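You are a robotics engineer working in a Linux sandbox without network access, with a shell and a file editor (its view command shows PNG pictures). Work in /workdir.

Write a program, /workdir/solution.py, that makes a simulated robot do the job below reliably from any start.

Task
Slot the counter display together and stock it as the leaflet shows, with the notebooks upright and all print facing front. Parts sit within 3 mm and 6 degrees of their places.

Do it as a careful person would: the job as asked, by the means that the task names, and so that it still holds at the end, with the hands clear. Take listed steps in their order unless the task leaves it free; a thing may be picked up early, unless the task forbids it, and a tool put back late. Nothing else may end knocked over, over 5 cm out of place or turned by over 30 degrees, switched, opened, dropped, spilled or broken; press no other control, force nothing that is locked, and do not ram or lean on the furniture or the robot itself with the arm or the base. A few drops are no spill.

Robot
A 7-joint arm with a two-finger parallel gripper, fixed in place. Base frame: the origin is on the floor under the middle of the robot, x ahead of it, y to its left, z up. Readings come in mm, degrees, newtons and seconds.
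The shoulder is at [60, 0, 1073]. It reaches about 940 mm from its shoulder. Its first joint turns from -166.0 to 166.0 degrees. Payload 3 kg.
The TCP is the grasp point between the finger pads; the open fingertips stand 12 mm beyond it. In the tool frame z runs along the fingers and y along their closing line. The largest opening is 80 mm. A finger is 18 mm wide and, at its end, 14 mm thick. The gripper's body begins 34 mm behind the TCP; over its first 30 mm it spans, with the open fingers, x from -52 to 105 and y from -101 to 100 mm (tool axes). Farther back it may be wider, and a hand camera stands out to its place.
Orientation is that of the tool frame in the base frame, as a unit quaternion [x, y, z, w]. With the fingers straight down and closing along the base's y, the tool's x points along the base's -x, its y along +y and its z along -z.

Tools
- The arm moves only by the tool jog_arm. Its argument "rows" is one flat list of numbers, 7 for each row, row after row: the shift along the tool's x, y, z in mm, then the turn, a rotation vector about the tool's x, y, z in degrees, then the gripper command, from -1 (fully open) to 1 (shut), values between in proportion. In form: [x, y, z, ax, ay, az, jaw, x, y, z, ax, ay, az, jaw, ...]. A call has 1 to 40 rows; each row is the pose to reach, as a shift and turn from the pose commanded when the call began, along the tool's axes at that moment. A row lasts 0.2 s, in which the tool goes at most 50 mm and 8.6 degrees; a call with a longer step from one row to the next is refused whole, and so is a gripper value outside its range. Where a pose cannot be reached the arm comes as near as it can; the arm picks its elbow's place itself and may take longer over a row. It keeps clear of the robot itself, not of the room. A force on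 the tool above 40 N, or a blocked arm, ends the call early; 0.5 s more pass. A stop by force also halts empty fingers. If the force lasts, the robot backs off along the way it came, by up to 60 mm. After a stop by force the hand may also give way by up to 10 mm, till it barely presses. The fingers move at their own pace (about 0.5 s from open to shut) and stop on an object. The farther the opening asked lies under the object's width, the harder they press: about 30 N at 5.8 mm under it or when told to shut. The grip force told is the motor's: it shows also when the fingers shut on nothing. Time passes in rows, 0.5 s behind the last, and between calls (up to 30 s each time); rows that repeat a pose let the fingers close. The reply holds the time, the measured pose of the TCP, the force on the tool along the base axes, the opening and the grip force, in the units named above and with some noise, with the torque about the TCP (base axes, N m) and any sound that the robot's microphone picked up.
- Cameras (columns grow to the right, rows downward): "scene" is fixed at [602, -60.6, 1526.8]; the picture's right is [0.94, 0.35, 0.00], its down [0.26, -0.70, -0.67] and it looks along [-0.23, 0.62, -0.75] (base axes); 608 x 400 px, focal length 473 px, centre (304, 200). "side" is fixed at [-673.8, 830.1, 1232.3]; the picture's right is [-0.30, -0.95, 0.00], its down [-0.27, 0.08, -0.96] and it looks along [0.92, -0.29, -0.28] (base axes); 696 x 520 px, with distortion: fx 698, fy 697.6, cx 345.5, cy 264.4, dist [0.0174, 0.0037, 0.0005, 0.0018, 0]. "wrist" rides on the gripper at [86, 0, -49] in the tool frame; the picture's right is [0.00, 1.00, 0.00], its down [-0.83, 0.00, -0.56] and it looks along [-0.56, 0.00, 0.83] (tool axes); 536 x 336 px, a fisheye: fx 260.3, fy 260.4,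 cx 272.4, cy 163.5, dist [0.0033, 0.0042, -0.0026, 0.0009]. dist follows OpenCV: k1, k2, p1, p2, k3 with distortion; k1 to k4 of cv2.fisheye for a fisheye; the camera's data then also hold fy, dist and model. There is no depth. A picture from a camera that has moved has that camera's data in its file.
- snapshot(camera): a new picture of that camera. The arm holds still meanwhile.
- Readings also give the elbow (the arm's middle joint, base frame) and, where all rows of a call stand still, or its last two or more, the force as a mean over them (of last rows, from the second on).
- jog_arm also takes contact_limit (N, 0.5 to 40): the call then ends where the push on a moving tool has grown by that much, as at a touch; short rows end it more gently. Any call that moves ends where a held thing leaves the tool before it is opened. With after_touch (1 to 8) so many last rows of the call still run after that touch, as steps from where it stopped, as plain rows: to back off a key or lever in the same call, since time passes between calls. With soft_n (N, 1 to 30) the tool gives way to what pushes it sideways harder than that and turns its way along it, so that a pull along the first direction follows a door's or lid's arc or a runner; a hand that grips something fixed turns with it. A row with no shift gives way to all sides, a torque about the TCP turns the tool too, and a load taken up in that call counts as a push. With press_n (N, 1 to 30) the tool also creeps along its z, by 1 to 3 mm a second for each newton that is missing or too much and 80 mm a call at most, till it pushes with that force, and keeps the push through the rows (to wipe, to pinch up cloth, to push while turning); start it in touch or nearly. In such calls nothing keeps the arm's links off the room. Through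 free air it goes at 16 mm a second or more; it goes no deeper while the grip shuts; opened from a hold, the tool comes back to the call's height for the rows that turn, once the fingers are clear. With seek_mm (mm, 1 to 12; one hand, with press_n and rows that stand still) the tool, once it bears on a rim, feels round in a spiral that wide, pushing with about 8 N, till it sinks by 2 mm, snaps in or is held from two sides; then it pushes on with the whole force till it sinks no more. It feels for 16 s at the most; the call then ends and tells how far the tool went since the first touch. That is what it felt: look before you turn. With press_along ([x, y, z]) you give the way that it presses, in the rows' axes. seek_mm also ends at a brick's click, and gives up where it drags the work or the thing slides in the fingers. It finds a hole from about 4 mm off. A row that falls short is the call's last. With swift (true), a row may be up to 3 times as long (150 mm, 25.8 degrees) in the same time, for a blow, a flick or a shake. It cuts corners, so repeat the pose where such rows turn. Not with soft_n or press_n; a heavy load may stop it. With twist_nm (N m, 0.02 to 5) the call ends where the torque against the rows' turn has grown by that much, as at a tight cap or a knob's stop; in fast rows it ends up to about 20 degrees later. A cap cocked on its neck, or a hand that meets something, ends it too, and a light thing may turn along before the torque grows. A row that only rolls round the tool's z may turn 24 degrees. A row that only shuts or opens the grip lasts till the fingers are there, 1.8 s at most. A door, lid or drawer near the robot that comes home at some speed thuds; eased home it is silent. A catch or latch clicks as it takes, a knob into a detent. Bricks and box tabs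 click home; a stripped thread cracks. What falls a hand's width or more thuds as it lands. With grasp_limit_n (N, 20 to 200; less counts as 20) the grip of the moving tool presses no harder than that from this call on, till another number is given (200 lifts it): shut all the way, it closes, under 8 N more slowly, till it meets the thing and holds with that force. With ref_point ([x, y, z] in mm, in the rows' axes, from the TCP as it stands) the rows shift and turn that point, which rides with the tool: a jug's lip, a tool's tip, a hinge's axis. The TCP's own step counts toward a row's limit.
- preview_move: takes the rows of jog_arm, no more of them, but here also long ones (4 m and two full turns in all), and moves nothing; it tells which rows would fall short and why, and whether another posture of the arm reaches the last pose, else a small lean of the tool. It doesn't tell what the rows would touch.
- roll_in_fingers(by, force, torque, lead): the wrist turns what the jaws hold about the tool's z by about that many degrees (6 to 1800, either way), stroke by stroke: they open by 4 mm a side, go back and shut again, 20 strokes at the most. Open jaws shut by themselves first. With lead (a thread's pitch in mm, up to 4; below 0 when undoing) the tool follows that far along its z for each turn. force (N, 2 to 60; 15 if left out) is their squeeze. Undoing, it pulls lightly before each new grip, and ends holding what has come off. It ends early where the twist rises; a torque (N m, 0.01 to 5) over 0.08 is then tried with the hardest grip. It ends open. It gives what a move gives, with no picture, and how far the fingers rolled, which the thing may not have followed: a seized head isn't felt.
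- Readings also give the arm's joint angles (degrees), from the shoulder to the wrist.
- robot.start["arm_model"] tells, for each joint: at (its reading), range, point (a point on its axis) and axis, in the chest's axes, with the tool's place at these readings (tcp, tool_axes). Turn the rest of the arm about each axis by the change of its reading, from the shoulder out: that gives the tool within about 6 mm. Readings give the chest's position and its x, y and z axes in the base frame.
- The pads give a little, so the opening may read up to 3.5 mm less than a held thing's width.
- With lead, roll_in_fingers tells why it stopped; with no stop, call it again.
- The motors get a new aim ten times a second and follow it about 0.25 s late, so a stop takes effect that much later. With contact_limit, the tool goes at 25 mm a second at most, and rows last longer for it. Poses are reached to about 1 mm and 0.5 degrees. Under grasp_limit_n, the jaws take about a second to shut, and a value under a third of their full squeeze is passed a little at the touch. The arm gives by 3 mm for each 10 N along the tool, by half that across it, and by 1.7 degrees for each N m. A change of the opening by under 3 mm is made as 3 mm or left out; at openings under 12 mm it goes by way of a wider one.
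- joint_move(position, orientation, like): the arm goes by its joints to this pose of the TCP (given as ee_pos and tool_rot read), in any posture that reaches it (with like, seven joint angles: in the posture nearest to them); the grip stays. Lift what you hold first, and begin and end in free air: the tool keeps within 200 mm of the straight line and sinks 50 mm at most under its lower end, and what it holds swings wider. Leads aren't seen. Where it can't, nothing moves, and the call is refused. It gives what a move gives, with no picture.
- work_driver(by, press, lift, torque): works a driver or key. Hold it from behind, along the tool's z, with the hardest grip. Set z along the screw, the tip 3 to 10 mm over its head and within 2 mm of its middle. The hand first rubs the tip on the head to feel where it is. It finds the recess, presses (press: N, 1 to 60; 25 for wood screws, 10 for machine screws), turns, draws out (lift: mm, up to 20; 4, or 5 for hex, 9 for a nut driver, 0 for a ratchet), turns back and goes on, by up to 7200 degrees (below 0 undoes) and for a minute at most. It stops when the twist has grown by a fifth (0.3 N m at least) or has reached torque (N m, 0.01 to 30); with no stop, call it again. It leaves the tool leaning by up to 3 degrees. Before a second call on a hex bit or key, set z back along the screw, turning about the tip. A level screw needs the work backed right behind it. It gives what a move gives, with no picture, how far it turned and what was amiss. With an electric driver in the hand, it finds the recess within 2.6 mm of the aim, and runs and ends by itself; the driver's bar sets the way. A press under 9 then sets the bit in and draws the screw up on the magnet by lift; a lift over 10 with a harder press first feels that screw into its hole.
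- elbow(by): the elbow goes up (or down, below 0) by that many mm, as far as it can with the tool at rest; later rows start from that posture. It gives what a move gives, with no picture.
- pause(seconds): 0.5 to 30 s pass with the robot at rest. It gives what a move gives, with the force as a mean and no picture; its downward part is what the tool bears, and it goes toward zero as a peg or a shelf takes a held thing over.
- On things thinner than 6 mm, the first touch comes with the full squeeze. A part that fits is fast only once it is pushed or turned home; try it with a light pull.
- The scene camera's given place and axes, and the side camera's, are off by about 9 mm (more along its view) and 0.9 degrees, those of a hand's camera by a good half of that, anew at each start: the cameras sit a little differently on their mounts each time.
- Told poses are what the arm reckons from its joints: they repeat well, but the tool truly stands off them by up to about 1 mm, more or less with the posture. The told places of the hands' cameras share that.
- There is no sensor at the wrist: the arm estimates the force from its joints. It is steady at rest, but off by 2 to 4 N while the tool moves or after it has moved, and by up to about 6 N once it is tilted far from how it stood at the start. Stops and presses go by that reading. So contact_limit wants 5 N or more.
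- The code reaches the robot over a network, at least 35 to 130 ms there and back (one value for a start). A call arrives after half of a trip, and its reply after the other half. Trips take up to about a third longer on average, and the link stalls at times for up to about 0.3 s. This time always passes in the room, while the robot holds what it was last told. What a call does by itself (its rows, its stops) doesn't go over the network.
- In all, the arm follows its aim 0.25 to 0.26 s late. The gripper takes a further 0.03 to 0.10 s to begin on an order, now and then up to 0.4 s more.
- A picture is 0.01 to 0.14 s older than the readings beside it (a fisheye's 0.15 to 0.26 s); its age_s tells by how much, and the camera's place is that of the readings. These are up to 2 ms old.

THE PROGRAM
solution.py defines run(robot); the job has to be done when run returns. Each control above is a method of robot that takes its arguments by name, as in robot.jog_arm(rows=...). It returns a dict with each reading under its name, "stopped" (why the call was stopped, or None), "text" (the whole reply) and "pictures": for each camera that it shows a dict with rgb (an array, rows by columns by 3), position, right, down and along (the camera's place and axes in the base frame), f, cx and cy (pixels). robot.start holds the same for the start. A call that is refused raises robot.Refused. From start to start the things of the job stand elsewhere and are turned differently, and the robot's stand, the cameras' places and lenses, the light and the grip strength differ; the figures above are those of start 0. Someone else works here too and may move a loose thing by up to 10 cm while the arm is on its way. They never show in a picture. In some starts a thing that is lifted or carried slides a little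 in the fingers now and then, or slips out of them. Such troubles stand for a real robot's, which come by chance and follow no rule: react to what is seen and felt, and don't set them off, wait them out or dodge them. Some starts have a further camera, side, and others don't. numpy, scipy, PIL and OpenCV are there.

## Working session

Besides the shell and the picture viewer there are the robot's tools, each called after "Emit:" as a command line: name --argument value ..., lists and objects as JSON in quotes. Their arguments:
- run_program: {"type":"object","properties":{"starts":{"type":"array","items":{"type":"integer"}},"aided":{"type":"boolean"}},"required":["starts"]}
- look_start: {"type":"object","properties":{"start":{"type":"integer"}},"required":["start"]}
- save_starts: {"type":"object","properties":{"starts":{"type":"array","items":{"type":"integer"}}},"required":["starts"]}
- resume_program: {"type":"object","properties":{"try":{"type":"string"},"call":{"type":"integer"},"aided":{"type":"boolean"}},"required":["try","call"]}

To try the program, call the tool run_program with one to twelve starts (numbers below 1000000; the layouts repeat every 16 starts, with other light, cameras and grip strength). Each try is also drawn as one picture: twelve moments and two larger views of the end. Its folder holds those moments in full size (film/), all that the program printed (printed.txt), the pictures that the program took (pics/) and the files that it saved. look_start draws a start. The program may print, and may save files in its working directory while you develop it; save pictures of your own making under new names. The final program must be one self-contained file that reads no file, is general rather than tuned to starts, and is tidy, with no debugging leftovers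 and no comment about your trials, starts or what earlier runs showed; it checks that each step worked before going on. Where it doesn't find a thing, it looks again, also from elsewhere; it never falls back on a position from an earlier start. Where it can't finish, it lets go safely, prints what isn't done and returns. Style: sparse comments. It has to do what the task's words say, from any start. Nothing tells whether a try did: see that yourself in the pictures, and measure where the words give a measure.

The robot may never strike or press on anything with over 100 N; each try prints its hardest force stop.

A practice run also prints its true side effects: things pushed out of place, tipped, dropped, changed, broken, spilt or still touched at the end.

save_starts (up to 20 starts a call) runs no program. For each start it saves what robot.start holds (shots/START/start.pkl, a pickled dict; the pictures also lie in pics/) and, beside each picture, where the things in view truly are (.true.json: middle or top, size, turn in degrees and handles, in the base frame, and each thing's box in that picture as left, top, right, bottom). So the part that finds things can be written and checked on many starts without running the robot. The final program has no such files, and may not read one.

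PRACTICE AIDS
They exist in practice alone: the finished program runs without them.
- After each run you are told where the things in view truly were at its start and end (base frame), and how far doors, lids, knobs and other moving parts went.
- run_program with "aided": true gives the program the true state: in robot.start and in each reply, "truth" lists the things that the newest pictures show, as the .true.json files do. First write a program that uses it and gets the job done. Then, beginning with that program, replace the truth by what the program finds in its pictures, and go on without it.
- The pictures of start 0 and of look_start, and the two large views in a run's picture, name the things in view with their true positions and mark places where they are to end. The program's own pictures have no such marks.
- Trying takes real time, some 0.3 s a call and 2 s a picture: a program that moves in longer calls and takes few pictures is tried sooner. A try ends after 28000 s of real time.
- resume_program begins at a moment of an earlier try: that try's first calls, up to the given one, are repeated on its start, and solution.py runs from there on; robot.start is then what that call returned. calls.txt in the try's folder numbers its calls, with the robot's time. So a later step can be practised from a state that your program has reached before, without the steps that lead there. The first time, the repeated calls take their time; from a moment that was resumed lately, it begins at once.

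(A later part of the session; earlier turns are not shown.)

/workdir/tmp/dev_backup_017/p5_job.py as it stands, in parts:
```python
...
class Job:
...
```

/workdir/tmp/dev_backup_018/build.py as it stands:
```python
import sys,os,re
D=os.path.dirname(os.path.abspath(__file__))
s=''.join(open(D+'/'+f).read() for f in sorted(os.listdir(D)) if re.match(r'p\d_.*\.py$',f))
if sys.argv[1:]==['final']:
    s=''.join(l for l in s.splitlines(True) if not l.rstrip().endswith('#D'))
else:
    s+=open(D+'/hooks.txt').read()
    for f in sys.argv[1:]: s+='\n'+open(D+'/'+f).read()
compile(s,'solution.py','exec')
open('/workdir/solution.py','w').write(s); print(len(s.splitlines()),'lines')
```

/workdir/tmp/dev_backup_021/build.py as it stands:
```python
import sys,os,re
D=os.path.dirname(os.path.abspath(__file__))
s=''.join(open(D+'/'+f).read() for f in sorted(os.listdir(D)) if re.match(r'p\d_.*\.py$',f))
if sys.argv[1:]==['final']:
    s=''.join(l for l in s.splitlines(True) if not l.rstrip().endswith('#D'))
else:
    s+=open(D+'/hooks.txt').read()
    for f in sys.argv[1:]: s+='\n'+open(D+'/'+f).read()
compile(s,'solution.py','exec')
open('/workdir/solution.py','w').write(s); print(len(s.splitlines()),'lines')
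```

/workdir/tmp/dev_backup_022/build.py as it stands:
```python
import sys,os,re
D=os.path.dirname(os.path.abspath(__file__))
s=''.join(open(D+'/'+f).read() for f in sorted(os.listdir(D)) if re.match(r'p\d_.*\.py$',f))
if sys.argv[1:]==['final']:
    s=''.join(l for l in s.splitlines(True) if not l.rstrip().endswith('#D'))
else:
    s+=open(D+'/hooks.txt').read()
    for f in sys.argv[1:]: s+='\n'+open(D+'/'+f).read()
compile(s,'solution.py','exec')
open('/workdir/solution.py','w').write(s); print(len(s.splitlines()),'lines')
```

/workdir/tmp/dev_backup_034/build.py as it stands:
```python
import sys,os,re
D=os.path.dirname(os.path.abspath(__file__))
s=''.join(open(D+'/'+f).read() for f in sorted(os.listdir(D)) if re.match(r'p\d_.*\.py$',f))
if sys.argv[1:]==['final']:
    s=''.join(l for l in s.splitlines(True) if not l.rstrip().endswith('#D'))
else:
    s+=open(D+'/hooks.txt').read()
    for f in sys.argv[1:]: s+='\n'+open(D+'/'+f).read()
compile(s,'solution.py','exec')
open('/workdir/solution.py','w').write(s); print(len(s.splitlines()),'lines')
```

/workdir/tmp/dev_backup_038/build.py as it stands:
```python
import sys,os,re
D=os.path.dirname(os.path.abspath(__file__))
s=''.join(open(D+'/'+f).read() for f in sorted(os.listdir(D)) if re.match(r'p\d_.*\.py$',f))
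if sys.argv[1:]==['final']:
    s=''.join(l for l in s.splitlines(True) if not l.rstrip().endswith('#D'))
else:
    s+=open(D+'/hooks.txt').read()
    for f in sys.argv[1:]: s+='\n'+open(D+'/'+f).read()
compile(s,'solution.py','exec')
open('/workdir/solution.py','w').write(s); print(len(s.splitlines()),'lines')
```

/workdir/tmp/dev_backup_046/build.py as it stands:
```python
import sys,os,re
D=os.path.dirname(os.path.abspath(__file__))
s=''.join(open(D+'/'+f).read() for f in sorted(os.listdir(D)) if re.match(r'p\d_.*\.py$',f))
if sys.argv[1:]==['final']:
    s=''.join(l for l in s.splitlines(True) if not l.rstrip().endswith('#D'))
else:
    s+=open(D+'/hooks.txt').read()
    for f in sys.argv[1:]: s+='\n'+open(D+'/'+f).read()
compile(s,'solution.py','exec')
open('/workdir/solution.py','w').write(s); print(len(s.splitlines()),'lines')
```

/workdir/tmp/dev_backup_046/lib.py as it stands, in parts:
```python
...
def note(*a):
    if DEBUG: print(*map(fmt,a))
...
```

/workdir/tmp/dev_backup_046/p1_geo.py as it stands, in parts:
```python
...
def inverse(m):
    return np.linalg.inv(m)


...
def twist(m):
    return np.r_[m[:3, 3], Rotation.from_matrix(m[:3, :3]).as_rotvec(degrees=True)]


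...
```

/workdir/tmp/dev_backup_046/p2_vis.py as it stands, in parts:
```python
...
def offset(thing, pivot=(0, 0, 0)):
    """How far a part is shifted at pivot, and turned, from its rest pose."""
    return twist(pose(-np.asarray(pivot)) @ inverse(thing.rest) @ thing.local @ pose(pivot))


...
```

```bash
cd /workdir; sed -n 648,888p solution.py
```

```text
# ---------------------------------------------------------------- finding a fallen part

NEIGHBOURS = (0, 0), (1, 0), (-1, 0), (0, 1), (0, -1)
FLIPS = (0, 0, 0), (180, 0, 0), (0, 180, 0), (0, 0, 180)


def tone_of(colours):
    return np.log((np.asarray(colours) + 8) / (np.array(COLOURS["table"]) + 8)) @ TONE.T


def resemblance(tone, centre, darker, lighter):
    away, hue = tone - centre, centre * (0, 1, 1)
    away[..., 0] -= away[..., 0].clip(darker, lighter)
    away -= ((away * hue).sum(-1) / ((hue * hue).sum(-1) + 1e-6)).clip(-0.25, 0.3)[..., None] * hue
    spread = np.array([0.2, 0.06, 0.045]) + np.array([0, 0.1, 0.1]) * np.linalg.norm(hue, axis=-1, keepdims=True)
    return np.exp(-0.5 * ((away / spread) ** 2).sum(-1))


def table_votes(views, points):
    """How much more the points look like the table than like something else."""
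    places = [view.project(points) for view in views]
    return sum(view.sample(uv, likenesses(view)["table"] - 0.5) * view.inside(uv) for view, uv in zip(views, places))


def fit_edge(views, edge, stages):
    """Moves a frame, with y outwards, onto the table's edge."""
    line = np.outer(np.arange(-500, 501, 10), (1, 0, 0))
    for shift, turn, half in stages:
        frames = [edge @ standing(0, y, 0, yaw) for y in np.linspace(-shift, shift, 31) for yaw in np.linspace(-turn, turn, 31)]
        inner, outer = (table_votes(views, np.array([carry(frame, line + (0, y, 0)) for frame in frames])) for y in (-half, half))
        edge = frames[(inner - outer).sum(1).argmax()]
    return edge


def table_top(scene, views):
    """A frame on the table's front edge, and in it the least and greatest x and y of what the views show of the table."""
    ticks = np.arange(-1100, 1101, 8.0)
    grid = np.dstack([*np.meshgrid(ticks, ticks), np.full((len(ticks),) * 2, TABLE)])
    top = cv2.morphologyEx((table_votes(views, grid) > 0.4).astype(np.uint8), cv2.MORPH_OPEN, np.ones((5, 5)))
    taken = np.any([(np.abs(carry(inverse(b.world), grid)) < b.corners.max(0)).all(-1) for b in scene.bases[:3]], 0)
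    _, labels = cv2.connectedComponents(cv2.dilate(top | taken, np.ones((7, 7))))
    seen = grid[np.isin(labels, labels[taken]) & (top | taken > 0)]
    lines = ConvexHull(seen[:, :2]).equations
    distances = lines @ np.r_[SHOULDER[:2], 1]
    out = lines[distances.argmax(), :2]
    edge = standing(*SHOULDER[:2] - distances.max() * out, TABLE, np.degrees(np.arctan2(-out[0], out[1])))
    edge = fit_edge(views, edge, ((90, 15, 6), (9, 1.5, 3)))
    x, y, _ = carry(inverse(edge), seen).T
    return edge, (x[y < 0].min(), y.min()), (x[y < 0].max(), 0)


def table_margin(table, points):
    """How far inside the table's edges the points are."""
    edge, lo, hi = table
    local = carry(inverse(edge), points)[..., :2]
    return np.minimum(local - lo, hi - local).min(-1)


class Clues:
    """What a view shows that the known things do not explain: patches of a part's colour, and edges."""

    def __init__(self, scene, view, part):
        scene.set_hand(view.hand, view.opening)
        self.view, self.eye = view, view.camera[:3, 3]
        height, width = view.image.shape[:2]
        uv = np.stack(np.meshgrid(np.arange(0.5, width, 2), np.arange(0.5, height, 2)), -1)
        rays, known = view.rays(uv), scene.known()
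        depth, owner, material, normal = (a.reshape(uv.shape[:2] + a.shape[1:]) for a in cast(known, self.eye, rays.reshape(-1, 3)))
        full = tones(view)[0]
        tone = view.sample(uv, full)
        off_table = (owner < 0) & (table_margin(scene.table, self.eye + depth[..., None] * rays) < 0)
        unknown = off_table | (material == MATERIALS.index("paper")) | ~view.inside(uv)

        expected = np.zeros_like(tone)
        surface = material + 100 * (owner + 1) + 10000 * np.rint(normal + 1) @ (1, 3, 9)
        for label in np.unique(surface):
            mine = surface == label
            usual = tone_of(PALETTE[material[mine][0]])
            alike = mine & ~unknown & (resemblance(tone, usual, -1.0, 0.3) > 0.3) if mine.sum() > 150 else mine & False
            expected[mine] = np.median(tone[alike], 0) if alike.sum() > 100 else usual - (0.3 * (normal[mine][0, 2] < 0.5), 0, 0)
        usual = np.max([resemblance(tone, np.roll(expected, shift, (0, 1)), -0.5, 0.25) for shift in NEIGHBOURS], 0)
        own = part.colour
        like = resemblance(tone, tone_of(COLOURS[own]), -1.2 if own == "face" else -0.6, 0.2)
        colour = np.log((like + 0.12) / (np.where(unknown, like, usual) + 0.12)) / 2

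        dx, dy = (cv2.Sobel(full * (1, 2.5, 2.5), cv2.CV_64F, *d, scale=1 / 8) for d in ((1, 0), (0, 1)))
        xx, yy, xy = (dx * dx).sum(2), (dy * dy).sum(2), (dx * dy).sum(2)
        strength = np.sqrt(xx + yy) + 1e-6
        gain = ((strength - 0.03) / 0.07).clip(0, 1) / strength ** 2
        edge = np.dstack([strength ** 2, xx - yy, 2 * xy]) * gain[..., None]
        explained = np.max([(surface != np.roll(surface, shift, (0, 1))) | (np.abs(depth - np.roll(depth, shift, (0, 1))) > 12)
                            for shift in NEIGHBOURS], 0)
        edge = view.sample(uv, cv2.blur(edge, (2, 2)).astype(np.float32)) * (~unknown * (1 - 0.8 * explained))[..., None]
        self.maps = np.dstack([colour, edge[..., 1:]]).astype(np.float32)
        self.depth = depth.astype(np.float32)
        self.blur(0.5)

    def blur(self, sigma):
        maps = self.maps.copy()
        maps[..., 0] = np.maximum(maps[..., 0], maps[..., 0] / max(sigma, 1) ** 2)
        self.soft = np.dstack([cv2.GaussianBlur(maps, (0, 0), sigma) * np.float32([1, *[max(sigma, 1)] * 2]), self.depth])

    def read(self, points):
        """The picture places of points, and the clues there; none where a point is hidden."""
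        uv = self.view.project(points)
        values = cv2.remap(self.soft, (uv.astype(np.float32) - 0.5) / 2, None, cv2.INTER_LINEAR)
        return uv, values[..., :3] * (np.linalg.norm(points - self.eye, axis=-1) < values[..., 3] + 6)[..., None]


def outline_and_face(part, count=64):
    """Points round a part's outline and over its face, in its middle plane."""
    solids = part.solids[:1] if part.colour == "orange" else part.solids
    mask, y = np.zeros((300, 260), np.uint8), np.mean([s.corners[:, 1].mean() for s in solids])
    for solid in solids:
        cv2.fillConvexPoly(mask, cv2.convexHull(np.rint(solid.corners[:, ::2] + (130, 20)).astype(np.int32)), 1)
    mask = cv2.morphologyEx(mask, cv2.MORPH_CLOSE, np.ones((7, 7)))
    ring = cv2.findContours(mask, cv2.RETR_EXTERNAL, cv2.CHAIN_APPROX_NONE)[0][0][:, 0]
    lo, size = ring.min(0), np.ptp(ring, axis=0)
    cells = np.rint(size / np.sqrt(mask.sum() / count)).astype(int)
    face = lo + (np.argwhere(np.ones(cells)) + 0.5) / cells * size
    face = face[mask[tuple(face.astype(int).T[::-1])] > 0]
    return [np.insert(p - (130.0, 20), 1, y, axis=1) for p in (ring[np.arange(count) * len(ring) // count], face)]


def pose_scores(clues, outline, face, turns, places):
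    points = np.vstack([outline, face]) @ turns.transpose(0, 2, 1) + places[:, None]
    n, score = len(outline), -0.15 * (TABLE - points[..., 2].min(1)).clip(0)
    for clue in clues:
        uv, values = clue.read(points)
        along = np.roll(uv[:, :n], 1, 1) - np.roll(uv[:, :n], -1, 1)
        length = np.linalg.norm(along, axis=2)
        x, y = along.transpose(2, 0, 1) / (length + 1e-6)
        edges = (((y * y - x * x) * values[:, :n, 1] - 2 * x * y * values[:, :n, 2]) * length).sum(1) / (length.sum(1) + 60)
        facing = np.abs((turns[:, :, 1] * unit(points.mean(1) - clue.eye)).sum(1))
        score += (facing + 0.1) * values[:, n:, 0].mean(1) + edges * (0.4 + 0.6 * facing.clip(0, 0.3) / 0.3)
    return score / len(clues)


def likely_poses(clues, part, last, count=5):
    """Lets many guessed poses climb towards the clues, and gives the best that differ."""
    outline, face = outline_and_face(part)
    middle, rng = face.mean(0), np.random.default_rng(0)
    outline, face = outline - middle, face - middle
    for clue in clues:
        clue.blur(2)
    spots = rng.uniform((-260, -260, 0), (260, 260, 150), (200, 200, 3)) + (*last[:2, 3], TABLE)
    values = np.mean([clue.read(spots)[1] for clue in clues], 0).reshape(-1, 3)
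    chance = np.exp(18 * values[:, 0].clip(None, 0.35))
    places = spots.reshape(-1, 3)[rng.choice(len(chance), 6000, p=chance / chance.sum())]
    angles = rng.uniform(0, 360, (len(places), 3))
    angles[:, 1:] = np.where(rng.random((len(places), 2)) < 0.7, angles[:, 1:] // 90 * 90, angles[:, 1:])
    turns = Rotation.from_euler("ZXY", angles, degrees=True).as_matrix()
    turns[:1000] = last[:3, :3] @ Rotation.from_euler("z", rng.normal(0, 12, (1000, 1)), degrees=True).as_matrix()
    places[:500] = rng.normal(carry(last, middle), 15, (500, 3))
    places[:500, 2] = TABLE + middle[2] + rng.uniform(0, 40, 500)
    stages = (6000, 4, 14, 1), (1500, 4, 12, 14), (400, 2.5, 7, 30), (120, 1.3, 4, 60), (40, 0.7, 2, 80)
    for keep, sigma, stride, rounds in stages:
        for clue in clues:
            clue.blur(sigma)
        turns, places = turns[:keep], places[:keep]
        score = pose_scores(clues, outline, face, turns, places)
        for _ in range(rounds):
            step = rng.normal(0, stride, (keep, 6)) * (rng.random((keep, 6)) < 0.5)
            flips = np.array(FLIPS)[rng.choice(4, keep, p=(0.88, 0.04, 0.04, 0.04))]
            new_turns = turns @ Rotation.from_rotvec(0.8 * step[:, 3:] + flips, degrees=True).as_matrix()
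            new_places = places + (turns @ step[:, :3, None])[..., 0]
            new_score = pose_scores(clues, outline, face, new_turns, new_places)
            better = new_score > score
            turns[better], places[better], score[better] = new_turns[better], new_places[better], new_score[better]
        order = np.argsort(-score)
        turns, places, score = turns[order], places[order], score[order]
    found = []
    for turn, place, value in zip(turns, places, score):
        m = pose(place - turn @ middle)
        m[:3, :3] = turn
        if all(np.linalg.norm(place - carry(other, middle)) > 10 or abs(turn[:, 1] @ other[:3, 1]) < 0.98 for _, other in found):
            found.append((value, m))
    return [m for _, m in found[:count]]


def label_contrast(scene, views, book):
    """How much paler than the cover a notebook is where the labels at its foot should be."""
    paler, contrast = unit(tone_of(COLOURS["paper"]) - tone_of(COLOURS[book.colour])) * (1, 2.5, 2.5), []
    faces = (-1, (14, 20, 26, 32), (-24, -16, -8, 0)), (1, (-6, 0, 4, 10), (-26, -20, 24, 30))
    for view, (side, label, cover) in itertools.product(views, faces):
        points, eye = carry(book.world, [(x, side * 4.2, z) for x in label + cover for z in (10, 12.5, 15)]), view.camera[:3, 3]
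        scene.set_hand(view.hand, view.opening)
        distance, uv = np.linalg.norm(points - eye, axis=1), view.project(points)
        if (cast(scene.known(), eye, unit(points - eye))[0] > distance - 0.5).all() and view.inside(uv).all():
            paleness = (tone_of(view.sample(uv[None])[0]) @ paler).reshape(2, -1).mean(1)
            contrast.append((paleness[0] - paleness[1], abs(unit(points[0] - eye) @ book.world[:3, 1])))
    return sum(c * w for c, w in contrast) / (sum(w for _, w in contrast) + 0.1)


def fit_loose(scene, views, part, freedom=(6, 6, 6, 5, 5, 5), windows=(5, 3, 2, 1)):
    sets = refine(scene, views, {part: freedom}, windows, part.middle)
    return np.average([edges.support() for edges in sets], weights=[edges.weight.sum() + 1 for edges in sets])


def settle(scene, views, part, support):
    """Levels a part that seems to lie or stand squarely, if the views agree."""
    free, up = part.local, part.local[2, :3]
    axis = np.eye(3)[np.abs(up).argmax()] * np.sign(up[np.abs(up).argmax()])
    if up @ axis < 0.985 or part is scene.header:
        return
    nudge(part, (0, 0, 0, *np.degrees(np.cross(axis, up))), part.middle)
    height = carry(part.local, part.corners)[:, 2].min() - TABLE
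    grounded, upward = height < 4, np.abs(axis)
    part.local = shifted(part.local, z=-height * grounded)
    freedom = *(3 - 3 * upward * grounded), *(3 * upward)
    if fit_loose(scene, views, part, freedom, (2, 1, 1)) < support - 0.04 - 0.1 * grounded:
        part.local = free


def find_loose(scene, views, part, last):
    """Searches the views for a part that has fallen from the pose last; tells whether it was found."""
    part.put(None, None)
    outline, face = outline_and_face(part)
    clues, fits = [Clues(scene, view, part) for view in views], []
    for guess in likely_poses(clues, part, last):
        for flip in FLIPS:
            part.local = guess
            nudge(part, (0, 0, 0, *flip), (outline.min(0) + outline.max(0)) / 2)
            support = fit_loose(scene, views, part)
            score = pose_scores(clues, outline, face, part.local[None, :3, :3], part.local[None, :3, 3])[0]
            labels = label_contrast(scene, views, part) if part in scene.notebooks else 0
            turned = np.linalg.norm(twist(inverse(last) @ part.local)[3:])
            sunk = max(TABLE - 6 - carry(part.local, part.corners)[:, 2].min(), 0)
            doubt = turned / 5000 + sunk / 40 + 0.5 * (score < 0.15)  # a low score: the edges are those of known things
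            fits.append((support + score / 2 + np.clip(labels, -0.4, 0.4) / 2 - doubt, support, part.local))
        value, support, part.local = max(fits, key=lambda fit: fit[0])
        if value > 1.2 and support > 0.7:
            break
    if value < 0.65 or support < 0.55:
        part.local = None
        return False
    settle(scene, views, part, support)
    return True


# ---------------------------------------------------------------- moving
```

```bash
cd /workdir/dev; cat > x11.txt <<'EOF'
# notes how far each part is seen to be off its seat, and how it was held
_confirm, _release = Job.confirm, Job.release


def x_confirm(self, step):
    _confirm(self, step)
    note("seen", step.part.name, offset(step.part, step.part.middle).round(1))


def x_release(self, base, seat):
    part = self.arm.held
    note("release", part.name, twist(inverse(base.world @ seat) @ self.arm.pose @ part.local).round(1), "hold", twist(inverse(part.local)).round(1))
    _release(self, base, seat)


Job.confirm, Job.release = x_confirm, x_release
EOF
python build.py x11.txt
```

```text
2455 lines
```

Emit:
run_program --starts '[3021]' --aided true

```text
start 3021: the program ran to its end; ended at 1011 s after 428 calls; force stops 0; side effects: none; picture: runs/047_start3021/film.png
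truly, at the start (base frame, mm): display plinth middle [374.0, 469.0, 766.0], turned 132.0 degrees; side board middle [546.0, 205.0, 807.0], turned -14.0 degrees; side board middle [659.0, 178.0, 807.0], turned -14.0 degrees; low cross board middle [105.0, 691.0, 772.0], turned -55.0 degrees; medium cross board middle [150.0, 722.0, 785.0], turned -55.0 degrees; tall cross board middle [200.0, 756.0, 798.0], turned -55.0 degrees; divider middle [616.0, 245.0, 800.0], turned -14.0 degrees; display notebook middle [701.0, 353.0, 811.0], turned -14.0 degrees; display notebook middle [575.0, 317.0, 811.0], turned -14.0 degrees; display notebook middle [685.0, 289.0, 811.0], turned -14.0 degrees; display notebook middle [590.0, 380.0, 811.0], turned -14.0 degrees; header sign middle [250.0, 791.0, 870.0], turned -55.0 degrees; book holder middle [624.0, 279.0, 752.0], turned -14.0 degrees
truly, at the end (base frame, mm): display plinth middle [376.0, 467.0, 766.0], turned 132.0 degrees; side board middle [447.0, 408.0, 807.0], turned -138.0 degrees; side board middle [327.0, 542.0, 807.0], turned -138.0 degrees; low cross board middle [399.0, 487.0, 786.0], turned 132.0 degrees; medium cross board middle [386.0, 475.0, 799.0], turned -48.0 degrees; tall cross board middle [374.0, 464.0, 812.0], turned -48.0 degrees; divider middle [387.0, 475.0, 834.0], turned -139.0 degrees; display notebook middle [422.0, 447.0, 825.0], turned 132.0 degrees; display notebook middle [362.0, 514.0, 825.0], turned 131.0 degrees; display notebook middle [409.0, 436.0, 855.0], turned 131.0 degrees; display notebook middle [351.0, 501.0, 855.0], turned 132.0 degrees; header sign middle [355.0, 448.0, 870.0], turned 131.0 degrees; board holder middle [179.0, 745.0, 760.0], turned -55.0 degrees
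Trying again: the side board does not go in
header end 428 calls 80 pictures 1010.60 s; real 1341.30 cpu 92.89
```

```bash
cd /workdir; grep -v -E "^look|^TRUTH" runs/047_start3021/notes.txt | cut -c1-190 | grep -E "seen|release|=====|trouble|toe|slide|drag" | head -70; grep TRUTH runs/047_start3021/notes.txt | cut -c1-200 | head -30
```

```text
===== side board 29.20
toe [0 0] [-0.15 1.31 15.02] [-0.90 -1.10 -0.10]
toe [1.20 0] [-0.12 4.53 14.56] [0.30 -0.80 1.10]
toe [-1.20 0] [-2.56 1.77 14.83] [-0.90 -0.30 1.70]
toe [0 1] [0.12 5.00 13.75] [-0.60 -2.50 4.20]
toe [0 -1] [-0.16 1.59 12.94] [0.70 -1.20 0.80]
toe [2.40 0.50] [2.44 2.23 13.36] [0.00 0.40 -0.10]
toe [-2.40 -0.50] [-2.74 2.23 12.59] [0.90 0.90 2.80]
trouble the side board does not go in
===== side board 146.00
slide -0.86 4.00
toe [0 0] [-0.10 -2.19 8.71] [-1.10 -2.30 -2.90]
release side board [-0.40 -1.90 2.30 -0.10 0.50 -0.00] hold [14.00 -0.00 99.10 180.00 -0.00 0.30]
toe [0 0] [0.21 3.74 5.59] [0.60 -0.70 -0.20]
release side board [0.00 3.40 0.10 -0.30 -0.10 0.20] hold [13.60 0.00 99.40 180.00 -0.00 0.10]
seen side board [0.20 0.30 0.50 0.10 0.10 0.30]
===== side board 259.20
toe [0 0] [0.01 -2.36 4.97] [0.70 -0.90 0.40]
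release side board [0.00 -2.30 1.20 -0.10 0.20 0.10] hold [8.00 0.00 87.80 -180.00 0.00 0.20]
seen side board [-0.40 -0.40 0.50 0.00 -0.10 -0.10]
===== low cross board 318.40
release low cross board [-0.10 0.00 0.40 0.20 0.10 -0.30] hold [29.70 0.00 42.60 -180.00 0.00 0.20]
seen low cross board [0.70 -0.70 0.10 -2.20 0.00 -0.10]
===== medium cross board 377.10
release medium cross board [-0.30 -0.30 0.30 0.20 0.00 0.30] hold [-29.80 -0.00 68.30 -0.00 -180.00 0.00]
seen medium cross board [-0.30 -0.30 0.40 0.20 0.10 0.30]
===== tall cross board 437.20
drag board holder [28.47 34.85] [0.00 -90.00 23.00 180.00 -0.00 0.00] 10.00
drag None [1.00 -0.30 -0.80] 20.90
release tall cross board [0.00 -0.40 0.00 0.20 -0.10 0.20] hold [88.00 -0.00 85.60 -169.20 0.00 61.50]
release tall cross board [0.20 -0.40 0.80 -0.50 -0.20 0.10] hold [-39.90 -0.00 87.20 0.00 164.20 -0.00]
seen tall cross board [-0.10 -0.40 0.20 -0.00 -0.10 -0.10]
===== divider 572.20
release divider [-0.40 0.10 -0.30 -0.10 -0.20 0.00] hold [12.20 -0.00 96.30 -180.00 0.00 0.40]
seen divider [-0.40 -0.10 0.70 -0.10 -0.10 0.10]
===== green notebook 628.80
release green notebook [-0.20 0.60 -0.40 0.00 -0.00 -0.30] hold [1.90 0.00 101.00 180.00 -0.00 0.20]
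seen green notebook [-0.10 0.90 -0.30 -0.30 -0.20 -0.40]
===== red notebook 693.90
release red notebook [-0.50 -0.40 0.00 0.30 -0.10 0.10] hold [1.80 0.00 99.90 180.00 -0.00 0.60]
seen red notebook [-0.40 -0.50 1.10 -0.20 0.60 0.50]
===== blue notebook 760.60
release blue notebook [-0.50 -0.00 0.30 0.30 0.10 -0.10] hold [1.60 0.00 110.80 -180.00 0.00 0.30]
seen blue notebook [-1.20 1.50 -4.90 -1.10 -0.70 -0.40]
===== black notebook 824.30
release black notebook [-0.00 0.20 -0.30 -0.10 -0.00 0.10] hold [1.30 0.00 111.00 -0.00 -179.90 -0.00]
seen black notebook [-0.80 1.10 -3.90 -1.80 -0.80 -0.40]
===== header 880.80
drag board holder [-16.07 -83.47] [0.00 -90.00 23.00 180.00 -0.00 0.00] 10.00
drag None [1.60 1.00 -2.30] 20.80
release header [-0.70 1.10 -0.20 0.20 0.20 -0.40] hold [-0.40 -5.80 215.90 180.00 -0.00 0.20]
seen header [-1.20 -0.90 -0.90 0.60 0.30 -0.00]
drag board holder [-12.39 50.54] [0.00 -90.00 23.00 180.00 -0.00 0.00] 10.00
drag None [0.90 -0.10 -0.80] 20.90
TRUTH 7 header off [-2.00 -1.90 -0.00] tilt 1
TRUTH 8 divider off [0.90 2.40 -0.50] tilt 0; red notebook off [1.70 2.60 -0.50] tilt 0
TRUTH 11 side board off [4.90 1.90 1.50] tilt 2
TRUTH 13 red notebook off [-0.10 0.20 -0.50] tilt 0
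TRUTH 17 side board off [-0.00 2.30 -0.00] tilt 0
TRUTH 18 book holder off [1.40 2.10 -0.00] tilt 0; blue notebook off [2.10 2.00 -0.50] tilt 0
TRUTH 19 side board off [0.50 -1.40 -0.60] tilt 0
TRUTH 21 side board off [0.20 2.30 0.00] tilt 0
TRUTH 22 side board off [-0.10 -1.60 -0.50] tilt 0
TRUTH 23 side board off [0.80 2.40 -0.00] tilt 0
TRUTH 24 side board off [0.00 -2.00 -0.10] tilt 0
TRUTH 25 plinth off [2.10 -1.50 -0.00] tilt 0
TRUTH 26 side board off [-0.30 -4.20 -0.20] tilt 0
TRUTH 30 low cross board off [3.10 -0.80 -0.10] tilt 0
TRUTH 34 header off [-0.90 0.50 0.10] tilt 1
TRUTH 35 side board off [0.00 -1.50 0.00] tilt 1
TRUTH 36 side board off [-2.20 -0.10 -0.00] tilt 0
TRUTH 39 header off [0.50 -2.10 0.00] tilt 1
TRUTH 41 header off [-1.20 0.50 -1.40] tilt 1
TRUTH 48 divider off [-0.40 -1.90 0.10] tilt 0; red notebook off [-0.00 3.30 -1.10] tilt 0
TRUTH 49 medium cross board off [1.90 -2.30 -0.00] tilt 0
TRUTH 51 side board off [0.30 -2.00 -0.10] tilt 0
TRUTH 52 black notebook off [-0.60 2.40 -0.50] tilt 0
TRUTH 56 tall cross board off [2.30 -1.20 0.00] tilt 0; green notebook off [2.40 -0.90 -0.20] tilt 0
TRUTH 58 red notebook off [2.30 -1.20 0.20] tilt 0
TRUTH 61 green notebook off [6.20 -0.70 -0.50] tilt 0
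TRUTH 63 blue notebook off [1.90 -1.30 0.60] tilt 0; black notebook off [1.80 1.90 -0.50] tilt 0
TRUTH 64 green notebook off [3.40 0.20 -0.50] tilt 0
TRUTH 66 blue notebook off [3.60 -2.50 4.40] tilt 0
TRUTH 67 book holder off [-1.00 2.70 -0.00] tilt 0; black notebook off [-0.90 3.70 -0.40] tilt 0
```

```bash
cd /workdir/dev && python build.py final && python lint.py
```

```text
2308 lines
unused local candidates 585 {'layer'}
note 0 truth 0 open 0
long lines 0 132
```

Emit:
run_program --starts '[3024,3025,3026,3027,3028,3029,3030,3031,3032,3033,3034,3035]'

```text
start 3024: the program ran to its end; ended at 327 s after 145 calls; force stops 0; side effects: none; picture: runs/048_start3024/film.png
truly, at the start (base frame, mm): display plinth middle [444.0, 518.0, 766.0], turned 45.0 degrees; side board middle [485.0, 350.0, 807.0], turned -66.0 degrees; side board middle [533.0, 244.0, 807.0], turned -66.0 degrees; low cross board middle [279.0, 619.0, 772.0], turned -16.0 degrees; medium cross board middle [294.0, 672.0, 785.0], turned -16.0 degrees; tall cross board middle [311.0, 730.0, 798.0], turned -16.0 degrees; divider middle [559.0, 319.0, 800.0], turned -66.0 degrees; display notebook middle [696.0, 318.0, 811.0], turned -66.0 degrees; display notebook middle [591.0, 396.0, 811.0], turned -66.0 degrees; display notebook middle [637.0, 292.0, 811.0], turned -66.0 degrees; display notebook middle [650.0, 422.0, 811.0], turned -66.0 degrees; header sign middle [327.0, 789.0, 870.0], turned -16.0 degrees
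truly, at the end (base frame, mm): display plinth middle [431.0, 499.0, 766.0], turned 45.0 degrees; side board middle [378.0, 427.0, 807.0], turned 135.0 degrees; side board middle [506.0, 554.0, 807.0], turned 135.0 degrees; low cross board middle [453.0, 478.0, 786.0], turned -135.0 degrees; medium cross board middle [297.0, 672.0, 785.0], turned -16.0 degrees; tall cross board middle [311.0, 730.0, 798.0], turned -16.0 degrees; divider middle [559.0, 319.0, 800.0], turned -66.0 degrees; display notebook middle [696.0, 318.0, 811.0], turned -66.0 degrees; display notebook middle [590.0, 396.0, 811.0], turned -66.0 degrees; display notebook middle [637.0, 292.0, 811.0], turned -66.0 degrees; display notebook middle [650.0, 422.0, 811.0], turned -66.0 degrees; header sign middle [327.0, 789.0, 870.0], turned -16.0 degrees; board holder middle [304.0, 706.0, 760.0], turned -16.0 degrees
Trying again: the medium cross board has slipped out of the fingers
Stopped: the medium cross board has fallen where the fingers cannot take it
Not done: medium cross board, tall cross board, divider, green notebook, red notebook, blue notebook, black notebook, header

start 3025: the program ran to its end; ended at 855 s after 372 calls; force stops 0; side effects: none; picture: runs/048_start3025/film.png
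truly, at the start (base frame, mm): display plinth middle [445.0, 381.0, 766.0], turned 32.0 degrees; side board middle [495.0, 183.0, 807.0], turned -54.0 degrees; side board middle [563.0, 89.0, 807.0], turned -54.0 degrees; low cross board middle [119.0, 580.0, 772.0], turned -56.0 degrees; medium cross board middle [165.0, 611.0, 785.0], turned -56.0 degrees; tall cross board middle [215.0, 645.0, 798.0], turned -56.0 degrees; divider middle [573.0, 168.0, 800.0], turned -54.0 degrees; display notebook middle [708.0, 195.0, 811.0], turned -54.0 degrees; display notebook middle [589.0, 250.0, 811.0], turned -54.0 degrees; display notebook middle [655.0, 157.0, 811.0], turned -54.0 degrees; display notebook middle [642.0, 288.0, 811.0], turned -54.0 degrees; header sign middle [265.0, 679.0, 870.0], turned -56.0 degrees; book holder middle [602.0, 189.0, 752.0], turned -54.0 degrees
truly, at the end (base frame, mm): display plinth middle [445.0, 381.0, 766.0], turned 32.0 degrees; side board middle [376.0, 322.0, 807.0], turned 122.0 degrees; side board middle [528.0, 418.0, 807.0], turned 122.0 degrees; low cross board middle [461.0, 356.0, 786.0], turned 32.0 degrees; medium cross board middle [452.0, 370.0, 799.0], turned 32.0 degrees; tall cross board middle [443.0, 384.0, 812.0], turned 32.0 degrees; divider middle [452.0, 370.0, 834.0], turned 123.0 degrees; display notebook middle [418.0, 339.0, 825.0], turned 32.0 degrees; display notebook middle [495.0, 386.0, 825.0], turned 33.0 degrees; display notebook middle [409.0, 352.0, 855.0], turned 32.0 degrees; display notebook middle [486.0, 402.0, 855.0], turned 32.0 degrees; header sign middle [430.0, 405.0, 870.0], turned 32.0 degrees; book holder middle [601.0, 188.0, 752.0], turned -54.0 degrees; leaflet middle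 [625.0, 674.0, 873.0], turned -46.0 degrees
Trying again: the black notebook has slipped out of the fingers

start 3026: the program ran to its end; ended at 1158 s after 500 calls; force stops 0; side effects: none; picture: runs/048_start3026/film.png
truly, at the start (base frame, mm): display plinth middle [665.0, 171.0, 766.0], turned -77.0 degrees; side board middle [576.0, -46.0, 807.0], turned -106.0 degrees; side board middle [544.0, -157.0, 807.0], turned -106.0 degrees; low cross board middle [612.0, 434.0, 772.0], turned -94.0 degrees; medium cross board middle [667.0, 431.0, 785.0], turned -94.0 degrees; tall cross board middle [727.0, 426.0, 798.0], turned -94.0 degrees; divider middle [613.0, -116.0, 800.0], turned -106.0 degrees; display notebook middle [717.0, -206.0, 811.0], turned -106.0 degrees; display notebook middle [686.0, -78.0, 811.0], turned -106.0 degrees; display notebook middle [655.0, -188.0, 811.0], turned -106.0 degrees; display notebook middle [749.0, -96.0, 811.0], turned -106.0 degrees; header sign middle [788.0, 422.0, 870.0], turned -94.0 degrees; book holder middle [647.0, -126.0, 752.0], turned -106.0 degrees
truly, at the end (base frame, mm): display plinth middle [660.0, 126.0, 766.0], turned -77.0 degrees; side board middle [626.0, 211.0, 807.0], turned 14.0 degrees; side board middle [668.0, 36.0, 807.0], turned 14.0 degrees; low cross board middle [631.0, 119.0, 786.0], turned -77.0 degrees; medium cross board middle [647.0, 123.0, 799.0], turned -77.0 degrees; tall cross board middle [663.0, 128.0, 812.0], turned -77.0 degrees; divider middle [647.0, 123.0, 834.0], turned 14.0 degrees; display notebook middle [629.0, 166.0, 825.0], turned -76.0 degrees; display notebook middle [650.0, 76.0, 825.0], turned -76.0 degrees; display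 notebook middle [646.0, 169.0, 855.0], turned -76.0 degrees; display notebook middle [665.0, 81.0, 855.0], turned -77.0 degrees; header sign middle [689.0, 133.0, 870.0], turned -77.0 degrees; board holder middle [703.0, 427.0, 760.0], turned -94.0 degrees
Trying again: the side board has slipped out of the fingers

start 3027: the program ran to its end; ended at 1003 s after 426 calls; force stops 0; side effects: none; picture: runs/048_start3027/film.png
truly, at the start (base frame, mm): display plinth middle [556.0, 527.0, 766.0], turned 120.0 degrees; side board middle [618.0, 272.0, 807.0], turned -42.0 degrees; side board middle [704.0, 194.0, 807.0], turned -42.0 degrees; low cross board middle [289.0, 637.0, 772.0], turned -16.0 degrees; medium cross board middle [304.0, 690.0, 785.0], turned -16.0 degrees; tall cross board middle [320.0, 747.0, 798.0], turned -16.0 degrees; divider middle [698.0, 273.0, 800.0], turned -42.0 degrees; display notebook middle [825.0, 327.0, 811.0], turned -42.0 degrees; display notebook middle [697.0, 356.0, 811.0], turned -42.0 degrees; display notebook middle [781.0, 279.0, 811.0], turned -42.0 degrees; display notebook middle [740.0, 404.0, 811.0], turned -42.0 degrees; header sign middle [337.0, 807.0, 870.0], turned -16.0 degrees; book holder middle [722.0, 299.0, 752.0], turned -42.0 degrees
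truly, at the end (base frame, mm): display plinth middle [539.0, 509.0, 766.0], turned 120.0 degrees; side board middle [596.0, 437.0, 807.0], turned -150.0 degrees; side board middle [506.0, 593.0, 807.0], turned -150.0 degrees; low cross board middle [565.0, 524.0, 786.0], turned -60.0 degrees; medium cross board middle [551.0, 515.0, 799.0], turned -60.0 degrees; tall cross board middle [536.0, 507.0, 812.0], turned 120.0 degrees; divider middle [551.0, 515.0, 834.0], turned -150.0 degrees; display notebook middle [579.0, 482.0, 825.0], turned 120.0 degrees; display notebook middle [536.0, 558.0, 825.0], turned 120.0 degrees; display notebook middle [566.0, 472.0, 855.0], turned 120.0 degrees; display notebook middle [521.0, 549.0, 855.0], turned 120.0 degrees; header sign middle [515.0, 494.0, 870.0], turned 120.0 degrees; book holder middle [720.0, 298.0, 752.0], turned -42.0 degrees
Trying again: there is no clear way down

start 3028: the program ran to its end; ended at 792 s after 343 calls; force stops 0; side effects: none; picture: runs/048_start3028/film.png
truly, at the start (base frame, mm): display plinth middle [352.0, 520.0, 766.0], turned -138.0 degrees; side board middle [506.0, 305.0, 807.0], turned -53.0 degrees; side board middle [576.0, 213.0, 807.0], turned -53.0 degrees; low cross board middle [82.0, 663.0, 772.0], turned -50.0 degrees; medium cross board middle [125.0, 698.0, 785.0], turned -50.0 degrees; tall cross board middle [171.0, 736.0, 798.0], turned -50.0 degrees; divider middle [585.0, 292.0, 800.0], turned -53.0 degrees; display notebook middle [719.0, 322.0, 811.0], turned -53.0 degrees; display notebook middle [599.0, 374.0, 811.0], turned -53.0 degrees; display notebook middle [667.0, 283.0, 811.0], turned -53.0 degrees; display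 notebook middle [650.0, 413.0, 811.0], turned -53.0 degrees; header sign middle [218.0, 776.0, 870.0], turned -50.0 degrees
truly, at the end (base frame, mm): display plinth middle [385.0, 481.0, 766.0], turned -132.0 degrees; side board middle [435.0, 556.0, 807.0], turned -42.0 degrees; side board middle [315.0, 421.0, 807.0], turned -42.0 degrees; low cross board middle [363.0, 501.0, 786.0], turned -131.0 degrees; medium cross board middle [375.0, 489.0, 799.0], turned 49.0 degrees; tall cross board middle [388.0, 478.0, 812.0], turned 48.0 degrees; divider middle [375.0, 490.0, 834.0], turned -42.0 degrees; display notebook middle [400.0, 529.0, 825.0], turned -131.0 degrees; display notebook middle [340.0, 462.0, 825.0], turned -131.0 degrees; display notebook middle [411.0, 517.0, 855.0], turned -132.0 degrees; display notebook middle [352.0, 450.0, 855.0], turned -132.0 degrees; header sign middle [408.0, 461.0, 870.0], turned -132.0 degrees; board holder middle [161.0, 697.0, 760.0], turned -50.0 degrees

start 3029: the program ran to its end; ended at 768 s after 325 calls; force stops 0; side effects: none; picture: runs/048_start3029/film.png
truly, at the start (base frame, mm): display plinth middle [433.0, 454.0, 766.0], turned -129.0 degrees; side board middle [475.0, 165.0, 807.0], turned -45.0 degrees; side board middle [557.0, 84.0, 807.0], turned -45.0 degrees; low cross board middle [155.0, 600.0, 772.0], turned -9.0 degrees; medium cross board middle [164.0, 655.0, 785.0], turned -9.0 degrees; tall cross board middle [173.0, 714.0, 798.0], turned -9.0 degrees; divider middle [555.0, 163.0, 800.0], turned -45.0 degrees; display notebook middle [683.0, 212.0, 811.0], turned -45.0 degrees; display notebook middle [557.0, 246.0, 811.0], turned -45.0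 degrees; display notebook middle [637.0, 166.0, 811.0], turned -45.0 degrees; display notebook middle [602.0, 292.0, 811.0], turned -45.0 degrees; header sign middle [183.0, 775.0, 870.0], turned -9.0 degrees; book holder middle [579.0, 188.0, 752.0], turned -45.0 degrees
truly, at the end (base frame, mm): display plinth middle [433.0, 454.0, 766.0], turned -129.0 degrees; side board middle [480.0, 531.0, 807.0], turned -39.0 degrees; side board middle [365.0, 392.0, 807.0], turned -39.0 degrees; low cross board middle [409.0, 473.0, 786.0], turned 51.0 degrees; medium cross board middle [423.0, 462.0, 799.0], turned -129.0 degrees; tall cross board middle [436.0, 451.0, 812.0], turned -129.0 degrees; divider middle [423.0, 462.0, 834.0], turned -39.0 degrees; display notebook middle [444.0, 502.0, 825.0], turned -129.0 degrees; display notebook middle [387.0, 432.0, 825.0], turned -130.0 degrees; display notebook middle [457.0, 491.0, 855.0], turned -129.0 degrees; display notebook middle [400.0, 422.0, 855.0], turned -129.0 degrees; header sign middle [456.0, 434.0, 870.0], turned -129.0 degrees; leaflet middle [598.0, 735.0, 873.0], turned -47.0 degrees

start 3030: the program ran to its end; ended at 768 s after 334 calls; force stops 0; side effects: none; picture: runs/048_start3030/film.png
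truly, at the start (base frame, mm): display plinth middle [435.0, 553.0, 766.0], turned -97.0 degrees; side board middle [528.0, 344.0, 807.0], turned -40.0 degrees; side board middle [617.0, 270.0, 807.0], turned -40.0 degrees; low cross board middle [184.0, 687.0, 772.0], turned -29.0 degrees; medium cross board middle [211.0, 735.0, 785.0], turned -29.0 degrees; tall cross board middle [240.0, 788.0, 798.0], turned -29.0 degrees; divider middle [608.0, 349.0, 800.0], turned -40.0 degrees; display notebook middle [731.0, 409.0, 811.0], turned -40.0 degrees; display notebook middle [602.0, 432.0, 811.0], turned -40.0 degrees; display notebook middle [690.0, 359.0, 811.0], turned -40.0 degrees; display notebook middle [644.0, 482.0, 811.0], turned -40.0 degrees; header sign middle [269.0, 841.0, 870.0], turned -29.0 degrees
truly, at the end (base frame, mm): display plinth middle [420.0, 533.0, 766.0], turned -97.0 degrees; side board middle [418.0, 623.0, 807.0], turned -7.0 degrees; side board middle [395.0, 445.0, 807.0], turned -7.0 degrees; low cross board middle [389.0, 537.0, 786.0], turned -97.0 degrees; medium cross board middle [406.0, 534.0, 799.0], turned -97.0 degrees; tall cross board middle [423.0, 532.0, 812.0], turned -97.0 degrees; divider middle [406.0, 534.0, 834.0], turned -7.0 degrees; display notebook middle [405.0, 579.0, 825.0], turned -97.0 degrees; display notebook middle [392.0, 491.0, 825.0], turned -97.0 degrees; display notebook middle [420.0, 577.0, 855.0], turned -97.0 degrees; display notebook middle [409.0, 488.0, 855.0], turned -97.0 degrees; header sign middle [448.0, 529.0, 870.0], turned -97.0 degrees; board holder middle [228.0, 767.0, 760.0], turned -28.0 degrees

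start 3031: the program ran to its end; ended at 788 s after 339 calls; force stops 0; side effects: none; picture: runs/048_start3031/film.png
truly, at the start (base frame, mm): display plinth middle [448.0, 466.0, 766.0], turned 36.0 degrees; side board middle [541.0, 271.0, 807.0], turned -30.0 degrees; side board middle [642.0, 213.0, 807.0], turned -30.0 degrees; low cross board middle [160.0, 683.0, 772.0], turned -70.0 degrees; medium cross board middle [211.0, 702.0, 785.0], turned -70.0 degrees; tall cross board middle [268.0, 723.0, 798.0], turned -70.0 degrees; divider middle [619.0, 290.0, 800.0], turned -30.0 degrees; display notebook middle [730.0, 370.0, 811.0], turned -30.0 degrees; display notebook middle [599.0, 370.0, 811.0], turned -30.0 degrees; display notebook middle [698.0, 314.0, 811.0], turned -30.0 degrees; display notebook middle [631.0, 427.0, 811.0], turned -30.0 degrees; header sign middle [326.0, 744.0, 870.0], turned -70.0 degrees
truly, at the end (base frame, mm): display plinth middle [448.0, 465.0, 766.0], turned 36.0 degrees; side board middle [383.0, 401.0, 807.0], turned 126.0 degrees; side board middle [528.0, 507.0, 807.0], turned 126.0 degrees; low cross board middle [465.0, 440.0, 786.0], turned -144.0 degrees; medium cross board middle [455.0, 454.0, 799.0], turned -144.0 degrees; tall cross board middle [446.0, 467.0, 812.0], turned -144.0 degrees; divider middle [456.0, 454.0, 834.0], turned 126.0 degrees; display notebook middle [424.0, 421.0, 825.0], turned 36.0 degrees; display notebook middle [497.0, 474.0, 825.0], turned 36.0 degrees; display notebook middle [414.0, 434.0, 855.0], turned 36.0 degrees; display notebook middle [487.0, 487.0, 855.0], turned 36.0 degrees; header sign middle [430.0, 489.0, 870.0], turned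 36.0 degrees; board holder middle [245.0, 715.0, 760.0], turned -70.0 degrees

start 3032: the program ran to its end; ended at 843 s after 344 calls; force stops 0; side effects: none; picture: runs/048_start3032/film.png
truly, at the start (base frame, mm): display plinth middle [316.0, 534.0, 766.0], turned 51.0 degrees; side board middle [310.0, 296.0, 807.0], turned -45.0 degrees; side board middle [393.0, 214.0, 807.0], turned -45.0 degrees; low cross board middle [68.0, 645.0, 772.0], turned -37.0 degrees; medium cross board middle [101.0, 689.0, 785.0], turned -37.0 degrees; tall cross board middle [137.0, 737.0, 798.0], turned -37.0 degrees; divider middle [390.0, 294.0, 800.0], turned -45.0 degrees; display notebook middle [519.0, 342.0, 811.0], turned -45.0 degrees; display notebook middle [392.0, 377.0, 811.0], turned -45.0 degrees; display notebook middle [473.0, 296.0, 811.0], turned -45.0 degrees; display notebook middle [438.0, 423.0, 811.0], turned -45.0 degrees; header sign middle [173.0, 787.0, 870.0], turned -37.0 degrees; book holder middle [415.0, 319.0, 752.0], turned -45.0 degrees; leaflet middle [592.0, 632.0, 873.0], turned -51.0 degrees
truly, at the end (base frame, mm): display plinth middle [316.0, 533.0, 766.0], turned 51.0 degrees; side board middle [269.0, 455.0, 807.0], turned 141.0 degrees; side board middle [382.0, 595.0, 807.0], turned 141.0 degrees; low cross board middle [339.0, 514.0, 786.0], turned 51.0 degrees; medium cross board middle [326.0, 525.0, 799.0], turned 51.0 degrees; tall cross board middle [312.0, 535.0, 812.0], turned 51.0 degrees; divider middle [326.0, 525.0, 834.0], turned 141.0 degrees; display notebook middle [304.0, 484.0, 825.0], turned 51.0 degrees; display notebook middle [361.0, 554.0, 825.0], turned 52.0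 degrees; display notebook middle [291.0, 495.0, 855.0], turned 52.0 degrees; display notebook middle [347.0, 565.0, 855.0], turned 51.0 degrees; header sign middle [292.0, 552.0, 870.0], turned 51.0 degrees; board holder middle [122.0, 717.0, 760.0], turned -37.0 degrees

start 3033: the program ran to its end; ended at 816 s after 350 calls; force stops 0; side effects: none; picture: runs/048_start3033/film.png
truly, at the start (base frame, mm): display plinth middle [332.0, 398.0, 766.0], turned -148.0 degrees; side board middle [483.0, 264.0, 807.0], turned -75.0 degrees; side board middle [512.0, 152.0, 807.0], turned -75.0 degrees; low cross board middle [55.0, 584.0, 772.0], turned -55.0 degrees; medium cross board middle [100.0, 615.0, 785.0], turned -55.0 degrees; tall cross board middle [150.0, 649.0, 798.0], turned -55.0 degrees; divider middle [551.0, 222.0, 800.0], turned -75.0 degrees; display notebook middle [686.0, 198.0, 811.0], turned -75.0 degrees; display notebook middle [594.0, 292.0, 811.0], turned -75.0 degrees; display notebook middle [623.0, 182.0, 811.0], turned -75.0 degrees; display notebook middle [657.0, 308.0, 811.0], turned -75.0 degrees; header sign middle [200.0, 684.0, 870.0], turned -55.0 degrees; book holder middle [585.0, 230.0, 752.0], turned -75.0 degrees
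truly, at the end (base frame, mm): display plinth middle [352.0, 362.0, 766.0], turned -127.0 degrees; side board middle [396.0, 442.0, 807.0], turned -37.0 degrees; side board middle [287.0, 298.0, 807.0], turned -37.0 degrees; low cross board middle [328.0, 380.0, 786.0], turned -127.0 degrees; medium cross board middle [342.0, 370.0, 799.0], turned -127.0 degrees; tall cross board middle [355.0, 359.0, 812.0], turned 53.0 degrees; divider middle [342.0, 370.0, 834.0], turned -37.0 degrees; display notebook middle [362.0, 411.0, 825.0], turned -127.0 degrees; display notebook middle [308.0, 339.0, 825.0], turned -127.0 degrees; display notebook middle [376.0, 401.0, 855.0], turned -127.0 degrees; display notebook middle [321.0, 329.0, 855.0], turned -127.0 degrees; header sign middle [376.0, 344.0, 870.0], turned -127.0 degrees; board holder middle [130.0, 634.0, 760.0], turned -56.0 degrees

start 3034: the program ran to its end; ended at 811 s after 342 calls; force stops 0; side effects: none; picture: runs/048_start3034/film.png
truly, at the start (base frame, mm): display plinth middle [382.0, 419.0, 766.0], turned -154.0 degrees; side board middle [494.0, 173.0, 807.0], turned -32.0 degrees; side board middle [592.0, 112.0, 807.0], turned -32.0 degrees; low cross board middle [148.0, 597.0, 772.0], turned -52.0 degrees; medium cross board middle [192.0, 631.0, 785.0], turned -52.0 degrees; tall cross board middle [239.0, 669.0, 798.0], turned -52.0 degrees; divider middle [572.0, 189.0, 800.0], turned -32.0 degrees; display notebook middle [687.0, 264.0, 811.0], turned -32.0 degrees; display notebook middle [556.0, 270.0, 811.0], turned -32.0 degrees; display notebook middle [653.0, 209.0, 811.0], turned -32.0 degrees; display notebook middle [591.0, 325.0, 811.0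], turned -32.0 degrees; header sign middle [287.0, 707.0, 870.0], turned -52.0 degrees; board holder middle [219.0, 653.0, 760.0], turned -52.0 degrees
truly, at the end (base frame, mm): display plinth middle [403.0, 382.0, 766.0], turned -135.0 degrees; side board middle [458.0, 456.0, 807.0], turned -45.0 degrees; side board middle [330.0, 329.0, 807.0], turned -45.0 degrees; low cross board middle [382.0, 404.0, 786.0], turned -135.0 degrees; medium cross board middle [394.0, 392.0, 799.0], turned -135.0 degrees; tall cross board middle [406.0, 380.0, 812.0], turned 45.0 degrees; divider middle [393.0, 392.0, 834.0], turned -45.0 degrees; display notebook middle [420.0, 430.0, 825.0], turned -135.0 degrees; display notebook middle [356.0, 366.0, 825.0], turned -135.0 degrees; display notebook middle [432.0, 417.0, 855.0], turned -135.0 degrees; display notebook middle [368.0, 354.0, 855.0], turned -135.0 degrees; header sign middle [424.0, 361.0, 870.0], turned -135.0 degrees; board holder middle [220.0, 653.0, 760.0], turned -52.0 degrees

start 3035: the program ran to its end; ended at 842 s after 367 calls; force stops 0; side effects: none; picture: runs/048_start3035/film.png
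truly, at the start (base frame, mm): display plinth middle [458.0, 564.0, 766.0], turned -127.0 degrees; side board middle [622.0, 299.0, 807.0], turned -63.0 degrees; side board middle [674.0, 195.0, 807.0], turned -63.0 degrees; low cross board middle [158.0, 629.0, 772.0], turned -33.0 degrees; medium cross board middle [188.0, 675.0, 785.0], turned -33.0 degrees; tall cross board middle [221.0, 725.0, 798.0], turned -33.0 degrees; divider middle [698.0, 271.0, 800.0], turned -63.0 degrees; display notebook middle [835.0, 276.0, 811.0], turned -63.0 degrees; display notebook middle [726.0, 349.0, 811.0], turned -63.0 degrees; display notebook middle [777.0, 247.0, 811.0], turned -63.0 degrees; display notebook middle [784.0, 378.0, 811.0], turned -63.0 degrees; header sign middle [255.0, 777.0, 870.0], turned -33.0 degrees
truly, at the end (base frame, mm): display plinth middle [419.0, 509.0, 766.0], turned -127.0 degrees; side board middle [463.0, 589.0, 807.0], turned -37.0 degrees; side board middle [354.0, 446.0, 807.0], turned -37.0 degrees; low cross board middle [395.0, 528.0, 786.0], turned -127.0 degrees; medium cross board middle [409.0, 518.0, 799.0], turned 53.0 degrees; tall cross board middle [422.0, 508.0, 812.0], turned 53.0 degrees; divider middle [409.0, 518.0, 834.0], turned -37.0 degrees; display notebook middle [430.0, 558.0, 825.0], turned -127.0 degrees; display notebook middle [375.0, 487.0, 825.0], turned -127.0 degrees; display notebook middle [444.0, 548.0, 855.0], turned -128.0 degrees; display notebook middle [389.0, 475.0, 855.0], turned -127.0 degrees; header sign middle [443.0, 491.0, 870.0], turned -127.0 degrees; book holder middle [730.0, 287.0, 752.0], turned -63.0 degrees
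```

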